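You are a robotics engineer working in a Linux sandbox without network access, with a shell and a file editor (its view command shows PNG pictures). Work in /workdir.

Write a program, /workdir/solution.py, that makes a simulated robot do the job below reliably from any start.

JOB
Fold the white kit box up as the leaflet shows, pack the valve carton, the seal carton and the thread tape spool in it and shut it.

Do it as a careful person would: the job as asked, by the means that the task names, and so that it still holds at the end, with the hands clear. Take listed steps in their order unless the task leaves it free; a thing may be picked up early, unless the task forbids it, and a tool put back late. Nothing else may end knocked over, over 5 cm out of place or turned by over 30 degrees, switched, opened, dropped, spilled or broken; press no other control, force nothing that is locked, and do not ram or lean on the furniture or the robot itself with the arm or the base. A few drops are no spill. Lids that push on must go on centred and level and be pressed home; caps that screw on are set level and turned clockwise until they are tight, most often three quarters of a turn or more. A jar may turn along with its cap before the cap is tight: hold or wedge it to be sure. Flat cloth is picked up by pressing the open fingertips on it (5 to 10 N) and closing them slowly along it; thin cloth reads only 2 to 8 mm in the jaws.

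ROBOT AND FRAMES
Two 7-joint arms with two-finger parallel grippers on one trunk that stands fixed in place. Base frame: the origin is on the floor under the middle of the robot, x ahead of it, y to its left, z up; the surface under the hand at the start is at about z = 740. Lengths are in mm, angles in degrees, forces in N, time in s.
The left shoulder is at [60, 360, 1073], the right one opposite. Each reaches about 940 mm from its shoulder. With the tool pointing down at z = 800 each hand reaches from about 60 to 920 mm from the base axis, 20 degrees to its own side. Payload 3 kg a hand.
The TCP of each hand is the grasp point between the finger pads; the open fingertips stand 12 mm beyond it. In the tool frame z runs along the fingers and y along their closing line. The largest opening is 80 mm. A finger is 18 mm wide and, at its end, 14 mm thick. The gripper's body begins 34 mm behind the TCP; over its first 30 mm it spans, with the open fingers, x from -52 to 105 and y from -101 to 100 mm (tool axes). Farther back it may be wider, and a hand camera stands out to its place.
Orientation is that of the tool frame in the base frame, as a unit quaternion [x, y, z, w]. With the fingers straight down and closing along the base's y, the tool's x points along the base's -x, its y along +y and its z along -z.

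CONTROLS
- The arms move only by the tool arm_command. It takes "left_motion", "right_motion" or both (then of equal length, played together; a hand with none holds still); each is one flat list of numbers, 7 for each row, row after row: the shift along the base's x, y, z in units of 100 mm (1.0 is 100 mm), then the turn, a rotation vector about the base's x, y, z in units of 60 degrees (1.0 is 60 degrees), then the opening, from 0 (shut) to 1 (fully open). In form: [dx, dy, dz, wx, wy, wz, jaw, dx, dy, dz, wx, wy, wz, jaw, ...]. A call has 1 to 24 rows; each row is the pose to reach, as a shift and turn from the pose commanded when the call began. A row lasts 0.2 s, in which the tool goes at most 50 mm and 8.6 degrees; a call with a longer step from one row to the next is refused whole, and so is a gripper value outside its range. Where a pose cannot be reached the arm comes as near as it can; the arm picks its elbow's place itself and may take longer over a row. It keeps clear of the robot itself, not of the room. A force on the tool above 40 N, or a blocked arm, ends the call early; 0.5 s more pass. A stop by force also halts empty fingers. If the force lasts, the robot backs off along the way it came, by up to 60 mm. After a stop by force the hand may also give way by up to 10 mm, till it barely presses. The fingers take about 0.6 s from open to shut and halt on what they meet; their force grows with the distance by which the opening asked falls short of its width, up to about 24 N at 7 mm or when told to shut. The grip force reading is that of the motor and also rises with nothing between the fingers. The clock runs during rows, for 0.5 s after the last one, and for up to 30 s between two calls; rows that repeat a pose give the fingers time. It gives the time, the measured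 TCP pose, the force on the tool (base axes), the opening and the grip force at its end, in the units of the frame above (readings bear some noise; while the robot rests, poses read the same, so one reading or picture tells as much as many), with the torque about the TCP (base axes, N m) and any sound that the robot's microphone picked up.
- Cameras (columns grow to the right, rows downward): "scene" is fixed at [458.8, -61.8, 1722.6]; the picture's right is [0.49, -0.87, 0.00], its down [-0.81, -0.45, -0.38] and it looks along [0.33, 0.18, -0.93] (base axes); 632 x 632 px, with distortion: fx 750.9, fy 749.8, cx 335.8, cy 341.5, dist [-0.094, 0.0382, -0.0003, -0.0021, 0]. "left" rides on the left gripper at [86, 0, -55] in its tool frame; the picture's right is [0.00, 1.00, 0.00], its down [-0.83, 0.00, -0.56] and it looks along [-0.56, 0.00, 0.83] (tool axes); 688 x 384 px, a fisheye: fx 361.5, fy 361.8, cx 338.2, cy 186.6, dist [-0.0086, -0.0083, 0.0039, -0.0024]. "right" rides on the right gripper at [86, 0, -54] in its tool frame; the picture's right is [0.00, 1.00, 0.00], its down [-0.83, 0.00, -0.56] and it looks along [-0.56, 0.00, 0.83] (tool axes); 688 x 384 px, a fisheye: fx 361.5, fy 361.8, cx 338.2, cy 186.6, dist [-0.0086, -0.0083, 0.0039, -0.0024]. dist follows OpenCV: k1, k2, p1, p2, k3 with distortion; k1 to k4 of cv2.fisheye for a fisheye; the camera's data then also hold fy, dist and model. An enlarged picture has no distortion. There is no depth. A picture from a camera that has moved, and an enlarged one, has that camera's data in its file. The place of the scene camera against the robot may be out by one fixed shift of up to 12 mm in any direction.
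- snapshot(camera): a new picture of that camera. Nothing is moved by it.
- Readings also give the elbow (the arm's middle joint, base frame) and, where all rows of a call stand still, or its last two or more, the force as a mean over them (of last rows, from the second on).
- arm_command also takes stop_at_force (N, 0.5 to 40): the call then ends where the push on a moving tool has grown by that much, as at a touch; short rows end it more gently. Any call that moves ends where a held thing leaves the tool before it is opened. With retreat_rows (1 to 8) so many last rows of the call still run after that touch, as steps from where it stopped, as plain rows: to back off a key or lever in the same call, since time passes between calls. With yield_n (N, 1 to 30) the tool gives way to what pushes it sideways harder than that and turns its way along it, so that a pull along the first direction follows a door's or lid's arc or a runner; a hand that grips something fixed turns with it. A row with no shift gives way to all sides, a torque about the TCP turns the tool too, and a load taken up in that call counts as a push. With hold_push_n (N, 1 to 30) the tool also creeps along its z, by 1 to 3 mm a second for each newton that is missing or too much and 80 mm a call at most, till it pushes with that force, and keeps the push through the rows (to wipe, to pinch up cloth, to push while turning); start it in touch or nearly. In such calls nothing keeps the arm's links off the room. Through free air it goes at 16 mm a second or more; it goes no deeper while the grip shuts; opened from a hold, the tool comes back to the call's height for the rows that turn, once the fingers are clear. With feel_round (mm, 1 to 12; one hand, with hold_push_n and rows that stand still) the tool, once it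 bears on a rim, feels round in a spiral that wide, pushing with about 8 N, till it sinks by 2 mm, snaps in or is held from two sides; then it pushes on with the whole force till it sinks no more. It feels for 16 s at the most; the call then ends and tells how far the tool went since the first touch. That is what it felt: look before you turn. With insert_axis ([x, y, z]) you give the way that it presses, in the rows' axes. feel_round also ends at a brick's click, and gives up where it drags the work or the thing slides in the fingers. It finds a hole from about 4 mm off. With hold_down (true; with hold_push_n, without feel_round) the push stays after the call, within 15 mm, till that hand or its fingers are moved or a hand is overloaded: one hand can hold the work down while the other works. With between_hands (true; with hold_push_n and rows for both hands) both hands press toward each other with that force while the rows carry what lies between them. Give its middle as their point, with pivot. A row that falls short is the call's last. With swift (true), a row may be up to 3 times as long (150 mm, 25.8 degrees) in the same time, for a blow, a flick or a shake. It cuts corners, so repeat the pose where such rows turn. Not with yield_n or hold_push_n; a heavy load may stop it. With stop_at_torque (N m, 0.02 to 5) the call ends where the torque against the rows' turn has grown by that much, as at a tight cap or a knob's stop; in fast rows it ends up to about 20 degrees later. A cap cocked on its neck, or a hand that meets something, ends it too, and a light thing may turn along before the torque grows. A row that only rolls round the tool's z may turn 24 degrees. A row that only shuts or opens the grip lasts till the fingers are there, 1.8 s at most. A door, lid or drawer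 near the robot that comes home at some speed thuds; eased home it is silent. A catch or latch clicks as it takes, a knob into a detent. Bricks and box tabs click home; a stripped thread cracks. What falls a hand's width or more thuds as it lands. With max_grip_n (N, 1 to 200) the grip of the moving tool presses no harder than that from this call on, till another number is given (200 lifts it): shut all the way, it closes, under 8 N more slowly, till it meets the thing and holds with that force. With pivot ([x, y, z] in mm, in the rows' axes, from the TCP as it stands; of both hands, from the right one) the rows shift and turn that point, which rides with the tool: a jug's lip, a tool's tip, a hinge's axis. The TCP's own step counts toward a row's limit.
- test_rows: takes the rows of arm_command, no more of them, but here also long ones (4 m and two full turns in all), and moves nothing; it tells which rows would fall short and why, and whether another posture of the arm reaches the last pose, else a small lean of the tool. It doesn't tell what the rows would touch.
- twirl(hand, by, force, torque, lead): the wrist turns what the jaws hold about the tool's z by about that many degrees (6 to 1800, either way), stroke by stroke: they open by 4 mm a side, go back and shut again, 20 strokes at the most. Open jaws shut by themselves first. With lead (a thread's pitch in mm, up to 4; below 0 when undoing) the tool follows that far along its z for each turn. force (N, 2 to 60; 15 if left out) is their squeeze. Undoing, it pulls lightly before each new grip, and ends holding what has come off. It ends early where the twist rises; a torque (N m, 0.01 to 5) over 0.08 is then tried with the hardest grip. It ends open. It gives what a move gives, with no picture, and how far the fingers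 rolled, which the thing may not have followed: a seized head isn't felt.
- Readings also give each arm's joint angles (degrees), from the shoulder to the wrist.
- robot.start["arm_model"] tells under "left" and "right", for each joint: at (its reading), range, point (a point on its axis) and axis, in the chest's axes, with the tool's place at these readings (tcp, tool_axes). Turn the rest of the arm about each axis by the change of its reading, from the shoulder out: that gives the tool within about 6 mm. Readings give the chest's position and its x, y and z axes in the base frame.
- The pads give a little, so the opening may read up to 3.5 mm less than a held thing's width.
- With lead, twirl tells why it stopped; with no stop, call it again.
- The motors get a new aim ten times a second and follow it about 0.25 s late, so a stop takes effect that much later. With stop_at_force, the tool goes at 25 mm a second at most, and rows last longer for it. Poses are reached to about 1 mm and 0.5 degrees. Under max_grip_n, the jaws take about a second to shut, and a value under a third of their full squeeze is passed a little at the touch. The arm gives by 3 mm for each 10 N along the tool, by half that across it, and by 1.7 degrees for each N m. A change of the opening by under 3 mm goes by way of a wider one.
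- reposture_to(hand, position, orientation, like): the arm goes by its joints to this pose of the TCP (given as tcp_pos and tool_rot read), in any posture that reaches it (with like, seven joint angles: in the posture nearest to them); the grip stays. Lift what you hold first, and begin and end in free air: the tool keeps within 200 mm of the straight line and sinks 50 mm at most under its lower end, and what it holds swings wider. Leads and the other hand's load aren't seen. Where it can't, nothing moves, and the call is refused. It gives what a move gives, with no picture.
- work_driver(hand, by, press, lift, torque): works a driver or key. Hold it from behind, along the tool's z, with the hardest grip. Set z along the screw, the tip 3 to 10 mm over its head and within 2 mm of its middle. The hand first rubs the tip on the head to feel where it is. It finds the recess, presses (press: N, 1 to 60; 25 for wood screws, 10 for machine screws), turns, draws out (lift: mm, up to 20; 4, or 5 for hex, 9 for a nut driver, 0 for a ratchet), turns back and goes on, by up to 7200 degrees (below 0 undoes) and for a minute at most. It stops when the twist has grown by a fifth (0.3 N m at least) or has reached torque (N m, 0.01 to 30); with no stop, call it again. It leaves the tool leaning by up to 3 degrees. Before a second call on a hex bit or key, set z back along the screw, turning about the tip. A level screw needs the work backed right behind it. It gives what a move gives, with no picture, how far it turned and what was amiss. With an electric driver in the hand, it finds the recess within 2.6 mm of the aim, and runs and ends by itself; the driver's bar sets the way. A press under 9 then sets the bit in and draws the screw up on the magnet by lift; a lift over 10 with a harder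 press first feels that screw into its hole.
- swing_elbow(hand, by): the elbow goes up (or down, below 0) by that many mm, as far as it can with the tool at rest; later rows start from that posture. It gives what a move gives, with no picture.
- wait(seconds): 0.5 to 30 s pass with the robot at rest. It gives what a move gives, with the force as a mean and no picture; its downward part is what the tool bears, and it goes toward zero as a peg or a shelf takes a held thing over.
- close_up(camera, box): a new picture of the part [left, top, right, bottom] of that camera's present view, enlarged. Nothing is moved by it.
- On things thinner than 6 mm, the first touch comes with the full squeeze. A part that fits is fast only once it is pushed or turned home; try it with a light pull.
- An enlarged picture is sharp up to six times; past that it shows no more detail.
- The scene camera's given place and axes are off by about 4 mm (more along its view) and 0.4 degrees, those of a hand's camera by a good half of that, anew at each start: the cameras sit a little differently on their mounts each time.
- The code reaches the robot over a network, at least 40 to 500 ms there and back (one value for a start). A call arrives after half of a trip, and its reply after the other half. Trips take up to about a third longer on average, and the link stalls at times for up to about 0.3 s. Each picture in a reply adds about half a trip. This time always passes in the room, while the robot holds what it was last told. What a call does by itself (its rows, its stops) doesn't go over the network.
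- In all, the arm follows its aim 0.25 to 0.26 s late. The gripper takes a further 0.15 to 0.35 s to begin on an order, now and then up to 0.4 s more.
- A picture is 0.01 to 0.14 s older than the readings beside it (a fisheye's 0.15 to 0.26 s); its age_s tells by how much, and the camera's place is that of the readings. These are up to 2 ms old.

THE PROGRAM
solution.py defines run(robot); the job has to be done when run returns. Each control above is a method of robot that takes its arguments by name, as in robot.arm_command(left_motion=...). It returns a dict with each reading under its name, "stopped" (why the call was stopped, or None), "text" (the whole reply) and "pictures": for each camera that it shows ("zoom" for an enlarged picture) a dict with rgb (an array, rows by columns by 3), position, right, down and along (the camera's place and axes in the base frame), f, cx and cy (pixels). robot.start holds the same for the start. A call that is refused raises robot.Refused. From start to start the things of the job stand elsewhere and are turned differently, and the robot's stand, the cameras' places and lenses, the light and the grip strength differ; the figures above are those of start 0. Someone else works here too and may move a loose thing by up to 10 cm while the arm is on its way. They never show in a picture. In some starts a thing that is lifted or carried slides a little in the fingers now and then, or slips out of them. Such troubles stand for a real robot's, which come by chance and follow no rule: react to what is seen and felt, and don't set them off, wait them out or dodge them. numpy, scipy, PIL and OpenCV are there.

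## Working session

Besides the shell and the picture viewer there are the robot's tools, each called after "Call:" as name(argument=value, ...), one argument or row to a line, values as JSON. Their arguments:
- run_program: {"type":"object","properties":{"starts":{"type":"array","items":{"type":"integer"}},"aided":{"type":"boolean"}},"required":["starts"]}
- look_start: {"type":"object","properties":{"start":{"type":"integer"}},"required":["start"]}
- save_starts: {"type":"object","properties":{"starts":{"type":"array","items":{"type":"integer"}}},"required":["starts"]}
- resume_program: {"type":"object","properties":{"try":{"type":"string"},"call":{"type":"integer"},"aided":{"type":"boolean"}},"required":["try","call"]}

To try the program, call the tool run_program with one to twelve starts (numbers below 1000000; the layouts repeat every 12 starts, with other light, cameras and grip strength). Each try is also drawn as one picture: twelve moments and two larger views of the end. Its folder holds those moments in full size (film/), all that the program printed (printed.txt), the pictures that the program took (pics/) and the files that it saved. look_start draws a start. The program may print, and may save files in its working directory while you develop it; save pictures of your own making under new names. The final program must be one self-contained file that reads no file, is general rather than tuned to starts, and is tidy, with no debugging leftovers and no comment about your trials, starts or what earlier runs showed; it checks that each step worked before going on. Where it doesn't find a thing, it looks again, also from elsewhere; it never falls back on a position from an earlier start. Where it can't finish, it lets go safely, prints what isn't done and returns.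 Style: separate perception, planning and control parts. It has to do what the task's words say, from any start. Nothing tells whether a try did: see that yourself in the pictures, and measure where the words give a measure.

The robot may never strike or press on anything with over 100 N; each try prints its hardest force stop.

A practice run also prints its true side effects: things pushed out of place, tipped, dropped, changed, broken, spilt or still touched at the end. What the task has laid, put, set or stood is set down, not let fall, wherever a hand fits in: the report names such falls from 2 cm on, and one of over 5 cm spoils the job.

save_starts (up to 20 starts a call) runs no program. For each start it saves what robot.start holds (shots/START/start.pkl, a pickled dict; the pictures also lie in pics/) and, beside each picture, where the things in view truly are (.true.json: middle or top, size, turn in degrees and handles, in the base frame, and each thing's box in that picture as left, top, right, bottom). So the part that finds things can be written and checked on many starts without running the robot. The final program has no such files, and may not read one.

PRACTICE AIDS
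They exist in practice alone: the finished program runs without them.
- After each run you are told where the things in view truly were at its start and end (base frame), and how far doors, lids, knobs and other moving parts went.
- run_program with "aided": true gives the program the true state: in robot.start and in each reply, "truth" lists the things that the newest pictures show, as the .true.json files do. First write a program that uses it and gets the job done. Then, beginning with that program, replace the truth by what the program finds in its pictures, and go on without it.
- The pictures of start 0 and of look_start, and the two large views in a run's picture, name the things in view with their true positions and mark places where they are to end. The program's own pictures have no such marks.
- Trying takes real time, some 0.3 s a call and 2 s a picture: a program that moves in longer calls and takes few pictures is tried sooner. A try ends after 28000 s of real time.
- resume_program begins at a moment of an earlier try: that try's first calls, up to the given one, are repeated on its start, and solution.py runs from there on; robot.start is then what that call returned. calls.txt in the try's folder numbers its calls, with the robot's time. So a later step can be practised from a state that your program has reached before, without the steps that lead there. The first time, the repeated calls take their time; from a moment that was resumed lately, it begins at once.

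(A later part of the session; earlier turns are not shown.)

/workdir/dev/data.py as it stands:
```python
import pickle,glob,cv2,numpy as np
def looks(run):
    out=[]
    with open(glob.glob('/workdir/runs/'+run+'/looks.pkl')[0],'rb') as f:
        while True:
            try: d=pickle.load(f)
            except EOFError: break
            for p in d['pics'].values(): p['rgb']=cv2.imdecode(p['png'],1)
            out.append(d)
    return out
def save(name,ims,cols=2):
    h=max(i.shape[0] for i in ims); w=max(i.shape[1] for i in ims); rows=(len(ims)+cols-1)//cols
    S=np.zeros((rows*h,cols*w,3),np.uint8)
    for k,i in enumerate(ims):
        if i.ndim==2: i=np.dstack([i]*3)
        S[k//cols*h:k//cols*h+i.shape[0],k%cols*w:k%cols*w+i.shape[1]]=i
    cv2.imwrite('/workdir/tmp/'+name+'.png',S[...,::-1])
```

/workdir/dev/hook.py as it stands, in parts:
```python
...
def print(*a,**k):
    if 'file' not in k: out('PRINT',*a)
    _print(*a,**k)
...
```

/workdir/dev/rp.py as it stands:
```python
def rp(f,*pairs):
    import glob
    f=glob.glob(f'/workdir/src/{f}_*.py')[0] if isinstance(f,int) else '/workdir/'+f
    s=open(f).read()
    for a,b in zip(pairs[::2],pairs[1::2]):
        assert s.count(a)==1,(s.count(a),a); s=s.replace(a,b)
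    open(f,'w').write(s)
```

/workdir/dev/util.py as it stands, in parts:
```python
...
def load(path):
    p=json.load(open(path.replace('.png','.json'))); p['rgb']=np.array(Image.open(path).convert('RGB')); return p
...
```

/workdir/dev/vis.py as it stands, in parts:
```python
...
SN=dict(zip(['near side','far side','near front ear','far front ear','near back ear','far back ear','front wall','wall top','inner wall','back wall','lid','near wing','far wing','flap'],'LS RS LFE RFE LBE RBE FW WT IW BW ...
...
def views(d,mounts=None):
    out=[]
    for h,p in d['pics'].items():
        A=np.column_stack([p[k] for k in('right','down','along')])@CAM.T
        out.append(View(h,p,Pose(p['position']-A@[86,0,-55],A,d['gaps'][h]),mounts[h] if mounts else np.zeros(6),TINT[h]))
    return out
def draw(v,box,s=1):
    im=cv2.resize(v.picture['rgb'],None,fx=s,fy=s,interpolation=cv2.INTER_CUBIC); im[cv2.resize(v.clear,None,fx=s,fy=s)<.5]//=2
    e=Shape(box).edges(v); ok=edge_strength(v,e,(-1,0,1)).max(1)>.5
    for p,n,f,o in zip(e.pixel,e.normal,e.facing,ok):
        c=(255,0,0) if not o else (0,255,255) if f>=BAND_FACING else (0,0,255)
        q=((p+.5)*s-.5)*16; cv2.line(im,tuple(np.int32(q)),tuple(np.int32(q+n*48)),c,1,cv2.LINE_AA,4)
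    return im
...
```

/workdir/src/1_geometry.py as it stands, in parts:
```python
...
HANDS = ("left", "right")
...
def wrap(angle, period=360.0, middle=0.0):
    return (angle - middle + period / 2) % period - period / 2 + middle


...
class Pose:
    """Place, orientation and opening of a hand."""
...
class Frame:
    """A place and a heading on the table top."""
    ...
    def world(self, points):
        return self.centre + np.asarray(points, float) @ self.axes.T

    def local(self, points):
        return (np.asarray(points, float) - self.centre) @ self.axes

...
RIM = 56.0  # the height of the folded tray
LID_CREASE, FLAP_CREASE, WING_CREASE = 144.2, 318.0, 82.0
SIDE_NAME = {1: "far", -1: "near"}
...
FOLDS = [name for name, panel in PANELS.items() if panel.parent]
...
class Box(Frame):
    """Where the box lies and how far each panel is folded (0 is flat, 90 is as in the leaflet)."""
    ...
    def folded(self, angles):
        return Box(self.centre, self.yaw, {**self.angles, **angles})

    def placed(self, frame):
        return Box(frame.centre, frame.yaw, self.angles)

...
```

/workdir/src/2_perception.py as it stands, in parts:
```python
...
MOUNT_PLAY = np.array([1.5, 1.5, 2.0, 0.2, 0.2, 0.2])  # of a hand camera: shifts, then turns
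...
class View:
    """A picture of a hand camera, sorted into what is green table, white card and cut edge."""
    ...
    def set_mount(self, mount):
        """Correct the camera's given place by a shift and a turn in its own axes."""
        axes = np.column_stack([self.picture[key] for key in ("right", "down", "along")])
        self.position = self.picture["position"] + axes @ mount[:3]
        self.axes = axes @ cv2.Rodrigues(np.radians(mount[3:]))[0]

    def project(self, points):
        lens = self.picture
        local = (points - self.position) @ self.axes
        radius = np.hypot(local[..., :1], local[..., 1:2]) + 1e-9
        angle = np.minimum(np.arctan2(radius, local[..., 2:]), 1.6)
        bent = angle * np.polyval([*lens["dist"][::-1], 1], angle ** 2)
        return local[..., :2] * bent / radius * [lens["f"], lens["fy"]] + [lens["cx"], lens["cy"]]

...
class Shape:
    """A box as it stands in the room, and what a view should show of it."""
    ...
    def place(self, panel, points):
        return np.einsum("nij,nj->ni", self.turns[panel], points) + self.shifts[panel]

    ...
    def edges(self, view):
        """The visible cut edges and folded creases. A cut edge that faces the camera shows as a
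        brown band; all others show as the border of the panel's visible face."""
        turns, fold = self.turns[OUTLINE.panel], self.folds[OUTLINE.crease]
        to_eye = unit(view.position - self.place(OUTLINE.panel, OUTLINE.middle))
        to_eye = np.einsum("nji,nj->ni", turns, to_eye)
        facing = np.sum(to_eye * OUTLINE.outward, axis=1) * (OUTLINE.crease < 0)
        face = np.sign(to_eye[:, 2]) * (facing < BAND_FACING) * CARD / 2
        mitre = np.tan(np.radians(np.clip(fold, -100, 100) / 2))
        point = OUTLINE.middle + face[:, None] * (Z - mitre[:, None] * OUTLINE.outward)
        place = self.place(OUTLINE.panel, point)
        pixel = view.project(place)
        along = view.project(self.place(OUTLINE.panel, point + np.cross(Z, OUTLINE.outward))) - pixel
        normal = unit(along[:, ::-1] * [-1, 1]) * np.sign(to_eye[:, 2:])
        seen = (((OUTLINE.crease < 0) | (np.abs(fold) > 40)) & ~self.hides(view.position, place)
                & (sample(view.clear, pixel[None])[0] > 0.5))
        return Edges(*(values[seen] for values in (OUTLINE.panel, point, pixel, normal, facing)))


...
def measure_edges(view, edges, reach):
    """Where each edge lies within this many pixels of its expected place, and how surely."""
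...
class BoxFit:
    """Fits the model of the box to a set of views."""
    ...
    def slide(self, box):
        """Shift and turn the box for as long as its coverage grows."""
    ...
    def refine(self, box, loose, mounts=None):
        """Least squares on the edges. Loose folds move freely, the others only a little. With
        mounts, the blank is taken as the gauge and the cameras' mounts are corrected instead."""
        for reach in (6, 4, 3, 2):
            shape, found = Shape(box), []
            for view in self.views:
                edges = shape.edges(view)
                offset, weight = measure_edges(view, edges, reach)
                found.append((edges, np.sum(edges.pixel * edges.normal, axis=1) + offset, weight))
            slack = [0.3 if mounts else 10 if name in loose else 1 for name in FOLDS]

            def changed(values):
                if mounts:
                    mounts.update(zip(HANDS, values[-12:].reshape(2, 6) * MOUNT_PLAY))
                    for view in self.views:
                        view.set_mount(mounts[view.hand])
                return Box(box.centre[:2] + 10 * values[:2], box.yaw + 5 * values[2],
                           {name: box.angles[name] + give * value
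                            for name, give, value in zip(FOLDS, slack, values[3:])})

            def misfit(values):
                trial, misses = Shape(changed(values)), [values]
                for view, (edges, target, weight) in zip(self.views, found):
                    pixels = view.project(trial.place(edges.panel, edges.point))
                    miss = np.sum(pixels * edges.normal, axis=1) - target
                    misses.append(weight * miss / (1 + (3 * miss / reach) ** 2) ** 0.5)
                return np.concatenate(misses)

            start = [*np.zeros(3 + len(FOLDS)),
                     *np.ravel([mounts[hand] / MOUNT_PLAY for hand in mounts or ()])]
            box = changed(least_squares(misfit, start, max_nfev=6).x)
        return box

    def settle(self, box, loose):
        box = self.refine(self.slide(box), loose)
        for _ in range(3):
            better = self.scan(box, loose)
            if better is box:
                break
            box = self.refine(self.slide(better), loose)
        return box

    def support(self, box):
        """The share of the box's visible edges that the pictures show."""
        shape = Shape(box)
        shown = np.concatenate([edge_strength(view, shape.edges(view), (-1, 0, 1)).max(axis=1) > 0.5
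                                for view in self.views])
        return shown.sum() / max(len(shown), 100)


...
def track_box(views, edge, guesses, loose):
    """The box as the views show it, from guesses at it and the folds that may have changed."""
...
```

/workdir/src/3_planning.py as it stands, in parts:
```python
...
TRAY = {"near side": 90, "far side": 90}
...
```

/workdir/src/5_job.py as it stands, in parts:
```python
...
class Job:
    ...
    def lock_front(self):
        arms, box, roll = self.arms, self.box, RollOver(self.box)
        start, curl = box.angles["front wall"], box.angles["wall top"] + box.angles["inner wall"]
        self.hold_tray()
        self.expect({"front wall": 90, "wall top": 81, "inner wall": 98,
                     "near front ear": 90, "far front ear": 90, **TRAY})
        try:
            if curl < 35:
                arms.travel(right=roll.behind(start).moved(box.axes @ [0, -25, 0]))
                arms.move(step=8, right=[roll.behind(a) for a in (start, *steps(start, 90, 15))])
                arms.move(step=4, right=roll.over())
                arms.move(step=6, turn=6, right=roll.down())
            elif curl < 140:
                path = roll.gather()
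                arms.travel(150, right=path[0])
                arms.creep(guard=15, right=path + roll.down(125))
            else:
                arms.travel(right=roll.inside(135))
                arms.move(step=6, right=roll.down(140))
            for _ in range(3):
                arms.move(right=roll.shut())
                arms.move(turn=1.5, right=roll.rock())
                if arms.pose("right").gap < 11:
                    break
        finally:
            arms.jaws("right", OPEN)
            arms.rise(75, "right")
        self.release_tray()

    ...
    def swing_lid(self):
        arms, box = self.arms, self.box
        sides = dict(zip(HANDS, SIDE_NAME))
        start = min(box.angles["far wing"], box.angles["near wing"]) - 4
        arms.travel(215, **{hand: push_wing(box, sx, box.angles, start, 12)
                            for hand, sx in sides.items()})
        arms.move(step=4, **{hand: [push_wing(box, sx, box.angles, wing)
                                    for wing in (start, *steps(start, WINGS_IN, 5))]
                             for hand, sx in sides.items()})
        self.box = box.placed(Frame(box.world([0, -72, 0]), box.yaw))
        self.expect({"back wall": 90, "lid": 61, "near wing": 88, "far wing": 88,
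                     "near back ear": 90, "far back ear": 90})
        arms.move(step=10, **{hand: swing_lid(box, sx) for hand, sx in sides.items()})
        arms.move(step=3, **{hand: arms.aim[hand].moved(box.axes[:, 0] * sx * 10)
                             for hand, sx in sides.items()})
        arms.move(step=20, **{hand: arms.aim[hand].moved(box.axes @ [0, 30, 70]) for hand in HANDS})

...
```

Call:
run_program(
  starts=[3,4,7,9],
  aided=true,
)

```text
start 3: the program ran to its end; ended at 1012 s after 428 calls; force stops 0; side effects: none; picture: runs/053_start3/film.png
truly, at the start (base frame, mm): white kit box middle [703.0, 162.0, 741.0], turned 24.0 degrees; valve carton middle [843.0, -149.0, 750.0], turned -60.0 degrees; white kit box inside top [703.0, 164.0, 743.0], turned 24.0 degrees; seal carton middle [715.0, -105.0, 750.0], turned -107.0 degrees; thread tape spool middle [709.0, -192.0, 749.0], turned -99.0 degrees; white kit box left back ear middle [553.0, 224.0, 741.0], turned to 0.0 degrees (shut 90.0, open 0.0); white kit box left lid wing middle [515.0, 335.0, 741.0], turned to 0.0 degrees (shut 90.0, open 0.0); white kit box back wall middle [656.0, 270.0, 741.0], turned to -0.0 degrees (shut 90.0, open 0.0); white kit box lid middle [610.0, 374.0, 741.0], turned to -0.0 degrees (shut 90.0, open 0.0); white kit box left side middle [600.0, 116.0, 741.0], turned to -0.0 degrees (shut 90.0, open 0.0); white kit box lid flap middle [566.0, 473.0, 741.0], turned to 0.0 degrees (shut 90.0, open 0.0); white kit box right back ear middle [759.0, 315.0, 741.0], turned to 0.0 degrees (shut 90.0, open 0.0); white kit box right lid wing middle [703.0, 418.0, 741.0], turned to 0.0 degrees (shut 90.0, open 0.0); white kit box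 left front ear middle [648.0, 9.0, 741.0], turned to -0.0 degrees (shut 90.0, open 0.0); white kit box right side middle [807.0, 208.0, 741.0], turned to -0.0 degrees (shut 90.0, open 0.0); white kit box front wall middle [751.0, 54.0, 741.0], turned to -0.0 degrees (shut 90.0, open 0.0)
truly, at the end (base frame, mm): white kit box middle [645.0, 91.0, 741.0], turned 3.0 degrees; white kit box wall top middle [650.0, 3.0, 795.0], turned to 81.2 degrees (shut 90.0, open 0.0); white kit box front wall middle [650.0, -1.0, 768.0], turned to 89.5 degrees (shut 90.0, open 0.0); white kit box inner wall middle [649.0, 6.0, 769.0], turned to 97.9 degrees (shut 90.0, open 0.0); white kit box lid flap middle [649.0, 11.0, 770.0], turned to 87.0 degrees (shut 90.0, open 0.0); white kit box left back ear middle [583.0, 176.0, 768.0], turned to 89.5 degrees (shut 90.0, open 0.0); white kit box back wall middle [640.0, 183.0, 768.0], turned to 88.1 degrees (shut 90.0, open 0.0); white kit box lid middle [644.0, 98.0, 793.0], turned to 92.9 degrees (shut 90.0, open 0.0); white kit box left lid wing middle [562.0, 90.0, 772.0], turned to 88.0 degrees (shut 90.0, open 0.0); white kit box left side middle [558.0, 86.0, 768.0], turned to 89.4 degrees (shut 90.0, open 0.0); white kit box right side middle [731.0, 96.0, 768.0], turned to 89.4 degrees (shut 90.0, open 0.0); kit box leaflet middle [988.0, 336.0, 873.0], turned -87.0 degrees
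truly, parts that move: white kit box left back ear turns from 90 (shut) to 0 (open) degrees: 0 at the start, -41.5 to 147.5 on the way, 89.5 at the end; white kit box left lid wing turns from 90 (shut) to 0 (open) degrees: 0 at the start, -0.8 to 99.3 on the way, 88 at the end; white kit box back wall turns from 90 (shut) to 0 (open) degrees: -0 at the start, -1 to 90.3 on the way, 88.1 at the end; white kit box lid turns from 90 (shut) to 0 (open) degrees: -0 at the start, -2.3 to 92.9 on the way, 92.9 at the end; white kit box left side turns from 90 (shut) to 0 (open) degrees: -0 at the start, -1.2 to 151.6 on the way, 89.4 at the end; white kit box lid flap turns from 90 (shut) to 0 (open) degrees: 0 at the start, 0 to 116.3 on the way, 87 at the end; white kit box right back ear turns from 90 (shut) to 0 (open) degrees: 0 at the start, -29.6 to 147.7 on the way, 90.2 at the end; white kit box right lid wing turns from 90 (shut) to 0 (open) degrees: 0 at the start, 0 to 105.8 on the way, 88 at the end

start 4: the program ran to its end; ended at 958 s after 404 calls; force stops 0; side effects: none; picture: runs/053_start4/film.png
truly, at the start (base frame, mm): white kit box middle [666.0, 99.0, 741.0], turned 2.0 degrees; valve carton middle [850.0, -210.0, 750.0], turned -75.0 degrees; white kit box inside top [666.0, 101.0, 743.0], turned 2.0 degrees; seal carton middle [740.0, -174.0, 750.0], turned -72.0 degrees; thread tape spool middle [636.0, -191.0, 749.0], turned -74.0 degrees; white kit box left back ear middle [548.0, 212.0, 741.0], turned to 0.0 degrees (shut 90.0, open 0.0); white kit box back wall middle [661.0, 217.0, 741.0], turned to 0.0 degrees (shut 90.0, open 0.0); white kit box left lid wing middle [554.0, 330.0, 741.0], turned to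 0.0 degrees (shut 90.0, open 0.0); white kit box lid middle [657.0, 330.0, 741.0], turned to -0.0 degrees (shut 90.0, open 0.0); white kit box left side middle [553.0, 95.0, 741.0], turned to -0.0 degrees (shut 90.0, open 0.0); white kit box right back ear middle [774.0, 221.0, 741.0], turned to 0.0 degrees (shut 90.0, open 0.0); white kit box right lid wing middle [760.0, 337.0, 741.0], turned to 0.0 degrees (shut 90.0, open 0.0); white kit box lid flap middle [653.0, 438.0, 741.0], turned to -0.0 degrees (shut 90.0, open 0.0); white kit box inner wall middle [672.0, -78.0, 741.0], turned to 0.0 degrees (shut 90.0, open 0.0); white kit box right side middle [779.0, 103.0, 741.0], turned to -0.0 degrees (shut 90.0, open 0.0); white kit box wall top middle [671.0, -49.0, 741.0], turned to 0.0 degrees (shut 90.0, open 0.0)
truly, at the end (base frame, mm): white kit box wall top middle [642.0, -10.0, 795.0], turned to 80.9 degrees (shut 90.0, open 0.0); white kit box front wall middle [642.0, -13.0, 768.0], turned to 89.5 degrees (shut 90.0, open 0.0); white kit box left back ear middle [589.0, 168.0, 768.0], turned to 89.5 degrees (shut 90.0, open 0.0); white kit box inner wall middle [642.0, -6.0, 769.0], turned to 98.3 degrees (shut 90.0, open 0.0); white kit box lid flap middle [642.0, -2.0, 769.0], turned to 86.3 degrees (shut 90.0, open 0.0); white kit box back wall middle [646.0, 171.0, 768.0], turned to 87.7 degrees (shut 90.0, open 0.0); white kit box lid middle [644.0, 85.0, 793.0], turned to 93.5 degrees (shut 90.0, open 0.0); white kit box left lid wing middle [561.0, 84.0, 772.0], turned to 88.0 degrees (shut 90.0, open 0.0); white kit box left side middle [557.0, 80.0, 768.0], turned to 89.6 degrees (shut 90.0, open 0.0); white kit box right side middle [731.0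, 76.0, 768.0], turned to 89.5 degrees (shut 90.0, open 0.0)
truly, parts that move: white kit box left back ear turns from 90 (shut) to 0 (open) degrees: 0 at the start, -44.2 to 148.5 on the way, 89.5 at the end; white kit box back wall turns from 90 (shut) to 0 (open) degrees: 0 at the start, -0.3 to 90.5 on the way, 87.7 at the end; white kit box left lid wing turns from 90 (shut) to 0 (open) degrees: 0 at the start, 0 to 99.2 on the way, 88 at the end; white kit box lid turns from 90 (shut) to 0 (open) degrees: -0 at the start, -2.1 to 93.5 on the way, 93.5 at the end; white kit box left side turns from 90 (shut) to 0 (open) degrees: -0 at the start, -2 to 152.3 on the way, 89.6 at the end; white kit box right back ear turns from 90 (shut) to 0 (open) degrees: 0 at the start, -34.7 to 147.6 on the way, 89.5 at the end; white kit box right lid wing turns from 90 (shut) to 0 (open) degrees: 0 at the start, 0 to 100.7 on the way, 88 at the end; white kit box lid flap turns from 90 (shut) to 0 (open) degrees: -0 at the start, -0 to 117.3 on the way, 86.3 at the end

start 7: the program ran to its end; ended at 894 s after 402 calls; force stops 0; side effects: none; picture: runs/053_start7/film.png
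truly, at the start (base frame, mm): white kit box middle [685.0, 105.0, 741.0], turned -13.0 degrees; valve carton middle [827.0, -122.0, 750.0], turned -108.0 degrees; white kit box inside top [686.0, 106.0, 743.0], turned -13.0 degrees; seal carton middle [709.0, -171.0, 750.0], turned -104.0 degrees; thread tape spool middle [586.0, -158.0, 749.0], turned -82.0 degrees; white kit box left side middle [575.0, 130.0, 741.0], turned to -0.0 degrees (shut 90.0, open 0.0); white kit box left back ear middle [602.0, 245.0, 741.0], turned to 0.0 degrees (shut 90.0, open 0.0); white kit box left front ear middle [549.0, 15.0, 741.0], turned to -0.0 degrees (shut 90.0, open 0.0); white kit box inner wall middle [645.0, -68.0, 741.0], turned to 0.0 degrees (shut 90.0, open 0.0); white kit box wall top middle [652.0, -40.0, 741.0], turned to 0.0 degrees (shut 90.0, open 0.0); white kit box back wall middle [712.0, 220.0, 741.0], turned to 0.0 degrees (shut 90.0, open 0.0); white kit box front wall middle [659.0, -11.0, 741.0], turned to -0.0 degrees (shut 90.0, open 0.0); white kit box left lid wing middle [638.0, 356.0, 741.0], turned to 0.0 degrees (shut 90.0, open 0.0); white kit box right front ear middle [769.0, -35.0, 741.0], turned to -0.0 degrees (shut 90.0, open 0.0); white kit box lid middle [737.0, 330.0, 741.0], turned to -0.0 degrees (shut 90.0, open 0.0); white kit box right side middle [796.0, 79.0, 741.0], turned to -0.0 degrees (shut 90.0, open 0.0)
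truly, at the end (base frame, mm): white kit box wall top middle [651.0, 11.0, 795.0], turned to 81.7 degrees (shut 90.0, open 0.0); white kit box front wall middle [651.0, 8.0, 768.0], turned to 89.5 degrees (shut 90.0, open 0.0); white kit box inner wall middle [651.0, 15.0, 769.0], turned to 97.4 degrees (shut 90.0, open 0.0); white kit box lid flap middle [651.0, 19.0, 769.0], turned to 86.9 degrees (shut 90.0, open 0.0); white kit box back wall middle [639.0, 192.0, 768.0], turned to 88.2 degrees (shut 90.0, open 0.0); white kit box lid middle [645.0, 106.0, 793.0], turned to 93.0 degrees (shut 90.0, open 0.0); white kit box left lid wing middle [562.0, 98.0, 772.0], turned to 88.0 degrees (shut 90.0, open 0.0); white kit box left side middle [559.0, 94.0, 768.0], turned to 89.4 degrees (shut 90.0, open 0.0); white kit box right side middle [732.0, 106.0, 768.0], turned to 89.6 degrees (shut 90.0, open 0.0)
truly, parts that move: white kit box left side turns from 90 (shut) to 0 (open) degrees: -0 at the start, -2.1 to 152.7 on the way, 89.4 at the end; white kit box left back ear turns from 90 (shut) to 0 (open) degrees: 0 at the start, -45.8 to 147.2 on the way, 89.5 at the end; white kit box left front ear turns from 90 (shut) to 0 (open) degrees: -0 at the start, -45.4 to 147.8 on the way, 89.6 at the end; white kit box inner wall turns from 90 (shut) to 0 (open) degrees: 0 at the start, 0 to 99.8 on the way, 97.4 at the end; white kit box wall top turns from 90 (shut) to 0 (open) degrees: 0 at the start, 0 to 97.4 on the way, 81.7 at the end; white kit box back wall turns from 90 (shut) to 0 (open) degrees: 0 at the start, -0.6 to 90.2 on the way, 88.2 at the end; white kit box front wall turns from 90 (shut) to 0 (open) degrees: -0 at the start, -0.1 to 90.5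 on the way, 89.5 at the end; white kit box left lid wing turns from 90 (shut) to 0 (open) degrees: 0 at the start, 0 to 99.2 on the way, 88 at the end

start 9: the program ran to its end; ended at 1044 s after 424 calls; force stops 0; side effects: none; picture: runs/053_start9/film.png
truly, at the start (base frame, mm): white kit box middle [689.0, 156.0, 741.0], turned -22.0 degrees; valve carton middle [889.0, -163.0, 750.0], turned -94.0 degrees; white kit box inside top [690.0, 157.0, 743.0], turned -22.0 degrees; seal carton middle [772.0, -101.0, 750.0], turned -93.0 degrees; thread tape spool middle [599.0, -141.0, 749.0], turned -82.0 degrees; white kit box left back ear middle [628.0, 307.0, 741.0], turned to 0.0 degrees (shut 90.0, open 0.0); white kit box left side middle [584.0, 198.0, 741.0], turned to -0.0 degrees (shut 90.0, open 0.0); white kit box back wall middle [733.0, 266.0, 741.0], turned to -0.0 degrees (shut 90.0, open 0.0); white kit box left lid wing middle [681.0, 412.0, 741.0], turned to 0.0 degrees (shut 90.0, open 0.0); white kit box lid middle [775.0, 371.0, 741.0], turned to -0.0 degrees (shut 90.0, open 0.0); white kit box inner wall middle [623.0, -9.0, 741.0], turned to 0.0 degrees (shut 90.0, open 0.0); white kit box wall top middle [634.0, 18.0, 741.0], turned to 0.0 degrees (shut 90.0, open 0.0); white kit box left front ear middle [541.0, 89.0, 741.0], turned to -0.0 degrees (shut 90.0, open 0.0); white kit box right back ear middle [838.0, 223.0, 741.0], turned to 0.0 degrees (shut 90.0, open 0.0); white kit box right lid wing middle [872.0, 336.0, 741.0], turned to 0.0 degrees (shut 90.0, open 0.0); white kit box right front ear middle [751.0, 5.0, 741.0], turned to -0.0 degrees (shut 90.0, open 0.0)
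truly, at the end (base frame, mm): white kit box wall top middle [664.0, 40.0, 795.0], turned to 81.0 degrees (shut 90.0, open 0.0); white kit box left front ear middle [609.0, 25.0, 768.0], turned to 89.6 degrees (shut 90.0, open 0.0); white kit box back wall middle [616.0, 215.0, 768.0], turned to 87.7 degrees (shut 90.0, open 0.0); white kit box front wall middle [665.0, 37.0, 768.0], turned to 89.5 degrees (shut 90.0, open 0.0); white kit box inner wall middle [663.0, 44.0, 769.0], turned to 98.1 degrees (shut 90.0, open 0.0); white kit box lid flap middle [662.0, 48.0, 770.0], turned to 86.8 degrees (shut 90.0, open 0.0); white kit box left lid wing middle [560.0, 107.0, 773.0], turned to 88.0 degrees (shut 90.0, open 0.0); white kit box lid middle [639.0, 132.0, 793.0], turned to 93.0 degrees (shut 90.0, open 0.0); white kit box left side middle [557.0, 102.0, 768.0], turned to 89.4 degrees (shut 90.0, open 0.0); white kit box right side middle [724.0, 149.0, 768.0], turned to 89.4 degrees (shut 90.0, open 0.0)
truly, parts that move: white kit box left back ear turns from 90 (shut) to 0 (open) degrees: 0 at the start, -37.1 to 148.5 on the way, 89.7 at the end; white kit box left side turns from 90 (shut) to 0 (open) degrees: -0 at the start, -0.2 to 150.5 on the way, 89.4 at the end; white kit box back wall turns from 90 (shut) to 0 (open) degrees: -0 at the start, -0.2 to 87.9 on the way, 87.7 at the end; white kit box left lid wing turns from 90 (shut) to 0 (open) degrees: 0 at the start, 0 to 99.1 on the way, 88 at the end; white kit box lid turns from 90 (shut) to 0 (open) degrees: -0 at the start, -3.6 to 93 on the way, 93 at the end; white kit box inner wall turns from 90 (shut) to 0 (open) degrees: 0 at the start, 0 to 109.9 on the way, 98.1 at the end; white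 kit box wall top turns from 90 (shut) to 0 (open) degrees: 0 at the start, 0 to 97.6 on the way, 81 at the end; white kit box left front ear turns from 90 (shut) to 0 (open) degrees: -0 at the start, -36.7 to 148.2 on the way, 89.6 at the end
```

```bash
cd /workdir && ./L -x; ./L @3 -b
```

```text
15:47
# 053_start3
20 look 645.2,91.6 3.2 RS=94 sup 0.94 v@-65,124 s@-102,50 t@-28,46 ERR 0.4,0.5,0.1 WT+15 IW-5 FL+17 RS+4 RW-4 RBE+54 LW-5 LFE-4 LBE-5
# 053_start4
12   fold_by_pinc:4 #223 |l |r F1.6,0.0,5.6 |  SHORT left  row 9 (row 9: the arm is stretched; short by 4.0 mm and 1.0 degrees)
20 look 644.8,76.1 -1.5 RS=94 sup 0.90 v@-67,126 s@-99,49 t@-26,55 ERR 1.0,-2.1,-0.2 FW+12 WT-15 IW+25 FL-13 RS+4 RBE+65 LW-5 LFE+18 LBE+13
# 053_start7
20 look 646.3,100.9 4.2 RS=94 sup 0.93 v@-60,112 s@-98,44 t@-25,40 ERR 1.1,0.9,0.3 WT-5 IW+15 FL-12 RS+4 RW-4 RBE+16 LW-5 LFE+9
# 053_start9
20 look 640.7,123.5 15.7 RS=94 sup 0.93 v@-40,96 s@-91,35 t@-17,17 ERR -0.4,-2.0,0.0 FW+11 WT-19 IW+26 FL-11 RS+5 RFE+24 RBE+8 LBE-6
15:47
# 053_start3
-1 look survey edge 534.7,-344.0 0.3 703.4,162.3 23.9  sup 0.99  ERR -0.1,0.1,0.1
0 look 601.6,160.6 7.0  sup 0.96  ERR 0.1,0.5,0.0
0 look 584.6,160.8 2.7  sup 0.95  ERR 0.1,0.4,0.1
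0 look 579.3,159.3 1.3  sup 0.96  ERR -0.0,0.4,0.2
0 look 577.5,159.8 0.5  sup 0.96  ERR -0.1,0.3,0.1
1 look 571.0,157.7 0.6 RS=26 sup 0.96  ERR 0.0,-0.2,0.1
2 look 578.1,161.2 1.3 LS=27 sup 0.98  ERR 0.3,0.6,0.2
3 look 577.4,161.7 1.0 RS=88 RFE=-13 RBE=-13 LS=89 LFE=-20 LBE=-19 sup 0.91  ERR 0.0,-0.1,0.1
4 look 577.0,162.2 1.1 RFE=85 RBE=-7 sup 0.90  ERR -0.5,0.5,0.1
5 look 575.9,162.4 1.2 LFE=86 sup 0.89  ERR -0.5,0.7,0.2
6 look 577.5,161.3 2.1 FW=29 sup 0.88  ERR -0.6,0.4,0.1
7 look 577.5,161.4 2.3 FW=87 WT=99 IW=91 RS=90 RFE=85 LS=90 LFE=84 sup 0.86  ERR -0.0,0.3,0.2 WT+18 IW-8 RFE-4 LFE-5
9 look 576.7,159.9 2.4 RBE=84 sup 0.85  ERR -0.9,0.6,0.1 WT+19 IW-9 RFE-5 LFE-5
10 look 575.3,158.1 3.2 LBE=86 sup 0.88  ERR -0.8,0.6,0.1 WT+18 IW-9 RFE-4 LFE-4
11 look 575.0,160.8 0.5 BW=33 sup 0.85  ERR -1.0,1.0,-0.0 WT+17 IW-7 RFE-5 LFE-5
12 look 575.3,160.6 0.7 RW=46 sup 0.86  ERR -0.7,0.8,0.1 WT+17 IW-7 RFE-5 LFE-5
13 look 575.2,160.7 0.7 LW=49 sup 0.88  ERR -0.7,0.6,-0.1 WT+17 IW-7 RFE-5 LFE-5
14 look 575.3,161.3 0.5 FL=68 sup 0.88  ERR -0.2,0.9,0.0 WT+15 IW-5 RFE-5 LFE-5
15 look 575.4,161.1 0.5  sup 0.88 v@0,51 ERR -0.1,0.7,-0.0 WT+16 IW-6 RFE-5 LFE-5
16 look 575.1,161.1 0.5  sup 0.86 v@0,50 s@-35,-23 ERR -0.4,0.7,-0.0 WT+16 IW-5 RFE-5 LFE-5
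17 look 575.2,161.0 0.5  sup 0.84 v@-1,51 s@-35,-24 t@38,-24 ERR -0.3,0.6,0.0 WT+16 IW-5 RFE-5 LFE-5
18 look 573.8,89.4 2.6 BW=91 LID=60 RW=87 RBE=143 LW=88 LBE=85 sup 0.84 v@5,122 s@-31,48 t@42,45 ERR -0.1,0.3,0.1 WT+17 IW-7 RFE-4 RBE+54 LFE-5 LBE-5
19 look 574.1,87.0 3.0 BW=88 LID=91 FL=105 LW=83 sup 0.89 v@5,125 s@-31,50 t@42,47 ERR -0.2,0.4,0.1 WT+14 IW-5 FL+18 RW-4 RFE-4 RBE+54 LW-5 LFE-4 LBE-5
20 look 645.2,91.6 3.2 RS=94 sup 0.94 v@-65,124 s@-102,50 t@-28,46 ERR 0.4,0.5,0.1 WT+15 IW-5 FL+17 RS+4 RW-4 RBE+54 LW-5 LFE-4 LBE-5
```

```bash
cd /workdir && cat > S <<'E'
#!/usr/bin/env python
"""S [runs]: one line per start: retries, clicks, worst vision error, troubles"""
import glob,re,sys,os,collections
ds=sorted(glob.glob('/workdir/runs/*')); ids=[i for x in sys.argv[1:] for i in range(int(x.split('-')[0]),int(x.split('-')[-1])+1)] or [int(ds[-1].split('/')[-1][:3])]
for d in [d for d in ds if int(d.split('/')[-1][:3]) in ids]:
    if not os.path.exists(d+'/log.txt'): print(d.split('/')[-1],'printed:',open(d+'/printed.txt').read().strip()); continue
    n=collections.Counter(); step=-1; e=[0]; sup=[]; bad=[]; cl=[]; F=(0,0); yaw=''; A={}
    for l in open(d+'/log.txt'):
        if l.startswith('=='): step=int(l.split()[1])
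        if l.startswith('look'):
            n[step]+=1; sup.append(float(re.search(r'sup (\S+)',l)[1])); m=re.search(r'ERR (\S+?),(\S+?),',l)
            if m: e.append(max(abs(float(m[1])),abs(float(m[2]))))
            if step==18: yaw=l.split()[2]
            for k in {1:['RS'],2:['LS'],3:['RS','LS'],4:['RFE'],5:['LFE'],6:['FW'],9:['RBE'],10:['LBE'],11:['BW'],12:['RW'],13:['LW'],14:['FL'],18:['LID']}.get(step,[]):
                m=re.search(r' %s=(\S+)'%k,l); A.setdefault(step,[]).append(m[1] if m else '?')
        cl+=[step]*l.count('click') if 'HEARD' in l else []
        for m in re.finditer(r' F(-?[\d.]+),(-?[\d.]+),(-?[\d.]+)',l): F=max(F,(round(sum(float(x)**2 for x in m.groups())**.5),step))
        if re.search('PRINT|passed its|block|BAD|thud',l): bad.append(f'   {step} '+l.strip()[:170])
    print(d.split('/')[-1],'last',step,'tries',{k:v for k,v in n.items() if v>1 or k==8},'click',cl,'err',max(e),'sup',min(sup or [0]),'F',F,'yaw18',yaw,' '.join('/'.join(v) for v in A.values())); 
    for b in bad[:8]: print(b)
E
chmod +x S; ./S
```

```text
053_start3 last 20 tries {0: 4} click [7, 7] err 1.0 sup 0.84 F (23, 3) yaw18 2.6 26 27 88/89 85 86 29 84 86 33 46 49 68 60
053_start4 last 20 tries {0: 2} click [7, 7] err 2.9 sup 0.8 F (24, 3) yaw18 -1.3 26 27 89/89 86 86 27 86 86 33 47 49 68 63
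053_start7 last 20 tries {0: 2} click [7, 7] err 1.3 sup 0.85 F (23, 3) yaw18 3.9 26 27 88/90 87 86 29 86 86 33 49 49 69 57
053_start9 last 20 tries {0: 3} click [7, 7] err 2.0 sup 0.79 F (19, 3) yaw18 15.5 26 28 88/89 86 87 28 86 86 33 49 50 68 61
```

View /workdir/runs/053_start3/film.png

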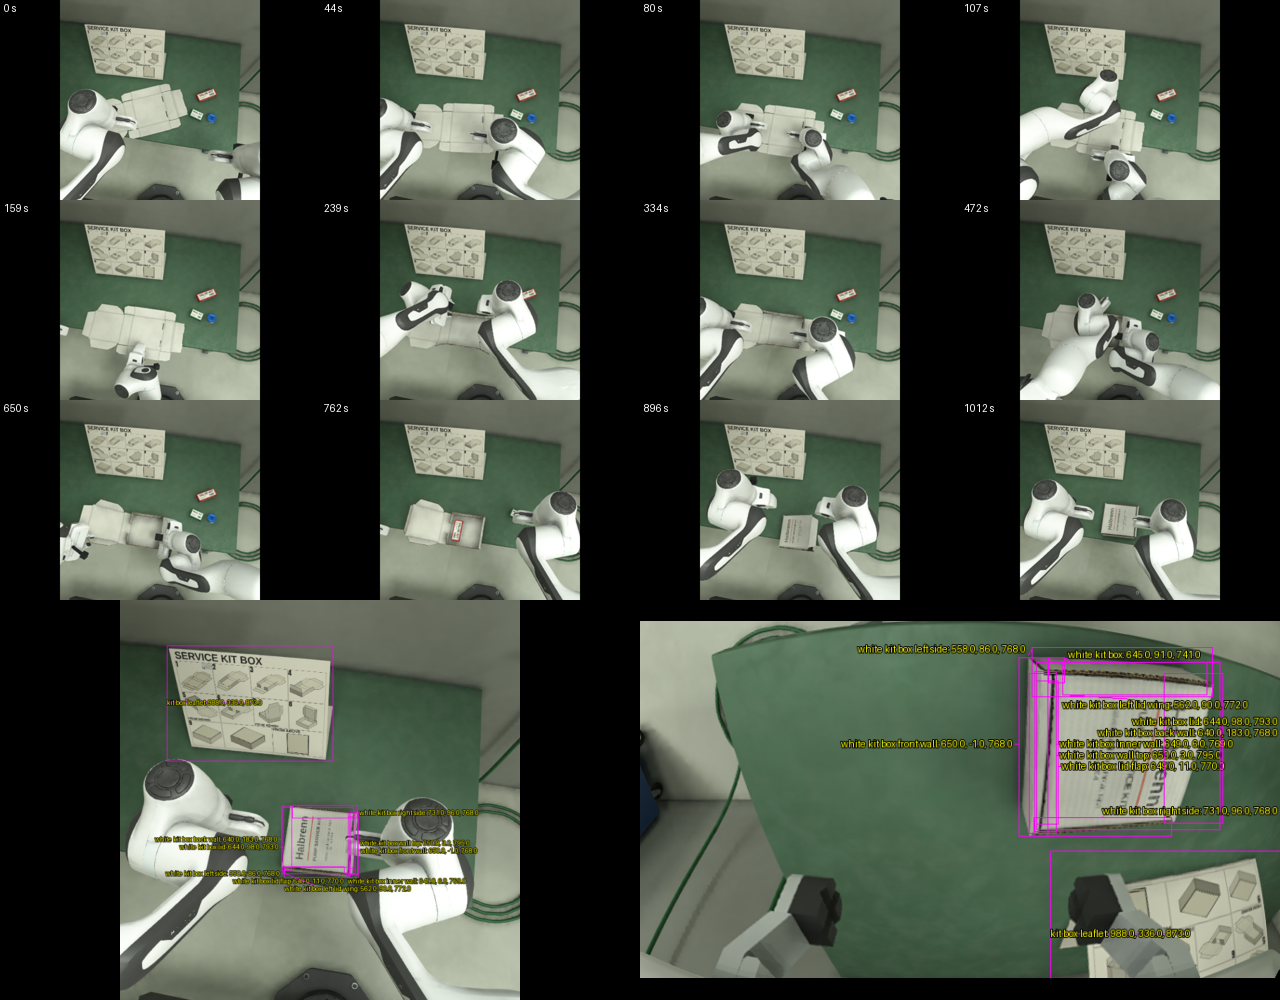

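```bash
cd /workdir && cat >> dev/vis.py <<'E'
def recs(run):
    out=[]
    with open(glob.glob('/workdir/runs/'+run+'/views.pkl')[0],'rb') as f:
        while True:
            try: d=pickle.load(f)
            except EOFError: break
            out.append(d)
    return out
def mkview(d):
    d['pic']['rgb']=cv2.imdecode(d['pic']['png'],1); return View(d['hand'],d['pic'],Pose(*d['pose']),d['mount'],d['tint'])
def groups(run):
    G=[]
    for d in recs(run):
        if d['kind']!='look': continue
        if G and G[-1][0]['expected']==d['expected']: G[-1].append(d)
        else: G.append([d])
    return G
def crop(v,box,s=2,w=230,h=200,at=(0,0,30)):
    c=np.int32(np.clip(v.project(box.world(at))-[w/2,h/2],0,[688-w,384-h]))*s; return draw(v,box,s)[c[1]:c[1]+h*s,c[0]:c[0]+w*s]
E
cat > tmp/t9.py <<'E'
from vis import *
G=groups('053_start9'); g=[g for g in G if 'wall top' in g[0]['touched']][0]; T=Box(*g[0]['true']); V=[mkview(d) for d in g]
fit=BoxFit(V,Frame(*g[0]['edge'])); b=T.placed(fit.refine(T,()))
save('a',[crop(v,b,3) for v in V])
E
./P tmp/t9.py; ./L @9 -b | grep -o "^[0-9]* \|sup ....\|ERR [^ ]*" | tr '\n' ' '
```

```text
sup 1.00 ERR -0.7,-1.6,-0.0 0  sup 0.99 ERR -0.5,-1.2,-0.0 0  sup 0.96 ERR -0.6,-0.9,-0.0 0  sup 0.96 ERR -0.9,-1.5,0.0 1  sup 0.97 ERR -0.8,-1.1,-0.0 2  sup 0.99 ERR -0.6,-1.0,0.0 3  sup 0.91 ERR -0.8,-1.2,-0.1 4  sup 0.91 ERR -1.4,-0.8,-0.2 5  sup 0.91 ERR -1.6,-1.2,-0.1 6  sup 0.90 ERR -1.5,-1.1,-0.1 7  sup 0.89 ERR -0.7,-1.0,-0.0 9  sup 0.89 ERR -1.2,-0.4,-0.1 10  sup 0.90 ERR -1.0,-1.1,-0.0 11  sup 0.90 ERR -1.3,-0.7,-0.1 12  sup 0.91 ERR -1.5,-0.8,0.1 13  sup 0.92 ERR -0.4,-0.9,-0.1 14  sup 0.92 ERR -0.9,-0.8,-0.1 15  sup 0.91 ERR -1.1,-0.7,-0.2 16  sup 0.92 ERR -1.1,-0.4,-0.2 17  sup 0.90 ERR -0.8,-0.8,-0.1 18  sup 0.79 ERR -0.7,-0.9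,0.2 19  sup 0.88 ERR -0.7,-1.5,0.1 20  sup 0.93 ERR -0.4,-2.0,0.0 
```

View /workdir/tmp/a.png

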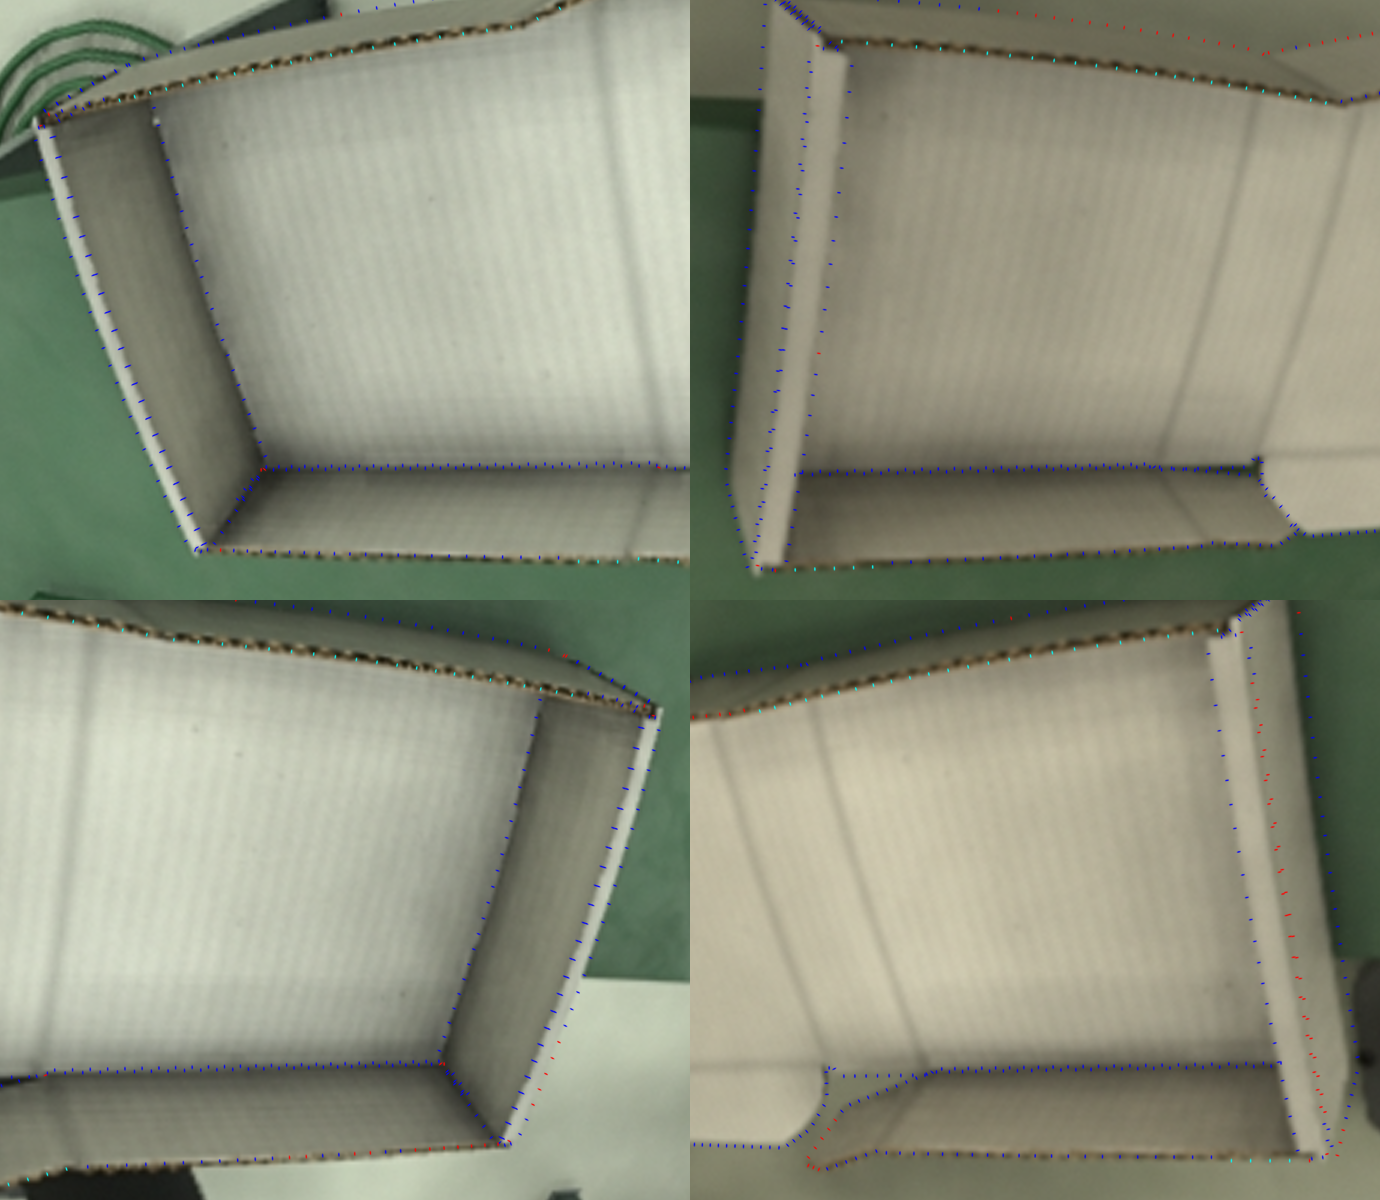

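```bash
cd /workdir && ./P - <<'E'
from rp import rp
rp(2,'mitre = np.tan(np.radians(np.clip(fold, -100, 100) / 2))','mitre = np.tan(np.radians(np.clip(fold, 0, 100) / 2)) * (face > 0)',
'''        for reach in (6, 4, 3, 2):
            shape, found = Shape(box), []
            for view in self.views:
                edges = shape.edges(view)
                offset, weight = measure_edges(view, edges, reach)
                found.append((edges, np.sum(edges.pixel * edges.normal, axis=1) + offset, weight))
            slack = [0.3 if mounts else 10 if name in loose else 1 for name in FOLDS]

            def changed(values):
                if mounts:
                    mounts.update(zip(HANDS, values[-12:].reshape(2, 6) * MOUNT_PLAY))
                    for view in self.views:
                        view.set_mount(mounts[view.hand])
                return Box(box.centre[:2] + 10 * values[:2], box.yaw + 5 * values[2],
                           {name: box.angles[name] + give * value
                            for name, give, value in zip(FOLDS, slack, values[3:])})

            def misfit(values):
                trial, misses = Shape(changed(values)), [values]
                for view, (edges, target, weight) in zip(self.views, found):
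                    pixels = view.project(trial.place(edges.panel, edges.point))
                    miss = np.sum(pixels * edges.normal, axis=1) - target
                    misses.append(weight * miss / (1 + (3 * miss / reach) ** 2) ** 0.5)
                return np.concatenate(misses)

            start = [*np.zeros(3 + len(FOLDS)),
                     *np.ravel([mounts[hand] / MOUNT_PLAY for hand in mounts or ()])]
            box = changed(least_squares(misfit, start, max_nfev=6).x)
        return box
''','''        def changed(values):
            if mounts:
                mounts.update(zip(HANDS, values[-12:].reshape(2, 6) * MOUNT_PLAY))
                for view in self.views:
                    view.set_mount(mounts[view.hand])
            return Box(box.centre[:2] + 10 * values[:2], box.yaw + 5 * values[2],
                       {name: box.angles[name] + (3 if name in loose else 0.6) * value
                        for name, value in zip(FOLDS, values[3:])})

        def misfit(values, found, reach):
            shape, misses = Shape(changed(values)), [values]
            for view, edges, offset, weight in found:
                shift = view.project(shape.place(edges.panel, edges.point)) - edges.pixel
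                miss = np.sum(shift * edges.normal, axis=1) - offset
                misses.append(weight * miss / np.hypot(1, 3 * miss / reach))
            return np.concatenate(misses)

        values = [*np.zeros(3 + len(FOLDS)),
                  *np.ravel([mounts[hand] / MOUNT_PLAY for hand in mounts or ()])]
        for reach in (6, 4, 3, 2):
            shape = Shape(changed(np.array(values)))
            found = [(view, edges, *measure_edges(view, edges, reach))
                     for view, edges in zip(self.views, map(shape.edges, self.views))]
            values = least_squares(misfit, values, args=(found, reach), max_nfev=6).x
        return changed(values)
''','''            box = self.refine(self.slide(better), loose)
        return box''','''            box = self.refine(self.slide(better), loose)
        return self.refine(box, loose)''')
s=open('src/1_geometry.py').read().replace('-152)','-151.4)').replace('88.7','88.2').replace('144.2, 318.0','144.6, 317.6'); open('src/1_geometry.py','w').write(s)
rp(5,'''"near wing": 88, "far wing": 88,
                     "near back ear": 90, "far back ear": 90})''','''"near wing": 88, "far wing": 88})
        self.box = self.box.folded({"near back ear": 90, "far back ear": 90})''',
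'''"inner wall": 98,
                     "near front ear": 90, "far front ear": 90, **TRAY})''','''"inner wall": 98, **TRAY})
        self.box = self.box.folded({"near front ear": 90, "far front ear": 90})''')
E
cat > dev/chain.py <<'E'
from vis import *
import sys
for r in sys.argv[1:]:
    prev=None; s=''; E=[]; sup=[]; t0=time.time(); shown={}
    for i,g in enumerate(groups(r)):
        d=g[0]; T=Box(*g[-1]['true']); V=[mkview(x) for x in g]; e=Box(*d['expected']); prev=prev or Box(*d['last']); edge=Frame(*d['edge'])
        loose=[n for n in d['touched'] if not('ear' in n and {'lid','wall top'}&set(d['touched']))]
        e=prev.placed(e).folded({n:e.angles[n] for n in FOLDS if e.angles[n]!=d['last'][2][n]})
        b=track_box(V,edge,(e,prev),loose); prev=b; sup.append(BoxFit(V,edge).support(b)); E.append([*T.local(b.centre)[:2],wrap(b.yaw-T.yaw)])
        for n in FOLDS:
            x=b.angles[n]-T.angles[n]
            if abs(x-shown.get(n,0))>(1.6 if n in('lid','back wall') else 3.5): s+=' %d:%s%+.0f'%(i,SN[n],x); shown[n]=x
    print(r,np.mean(E,0),np.abs(E).max(0),'sup %.2f'%min(sup),s,'t%.0f'%(time.time()-t0))
E
./P dev/chain.py 053_start3 053_start4 & ./P dev/chain.py 053_start7 053_start9; wait
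```

```text
053_start7 [0.66 0.48 0.23] [1.23 1.09 0.36] sup 0.88  5:RBE-7 8:WT+11 8:IW-11 9:RBE+0 14:LID-2 18:RW-4 19:FL-13 t158
053_start9 [-1.04 -0.83 -0.06] [1.65 1.39 0.34] sup 0.81  6:RBE-7 10:RBE-1 20:FL-12 t170
053_start3 [-0.31  0.44  0.06] [0.95 0.95 0.24] sup 0.84  7:RBE-7 10:WT+14 10:IW-5 11:RBE-1 14:LID+2 16:LID-1 21:LID+1 21:FL+15 21:RW-4 t184
053_start4 [-0.13 -0.7  -0.27] [0.9  1.27 0.41] sup 0.79  5:RBE-8 8:WT+6 9:RBE+0 18:FW+7 18:WT+11 18:LID-2 18:RFE-5 18:LFE+16 19:FL-13 t167
```

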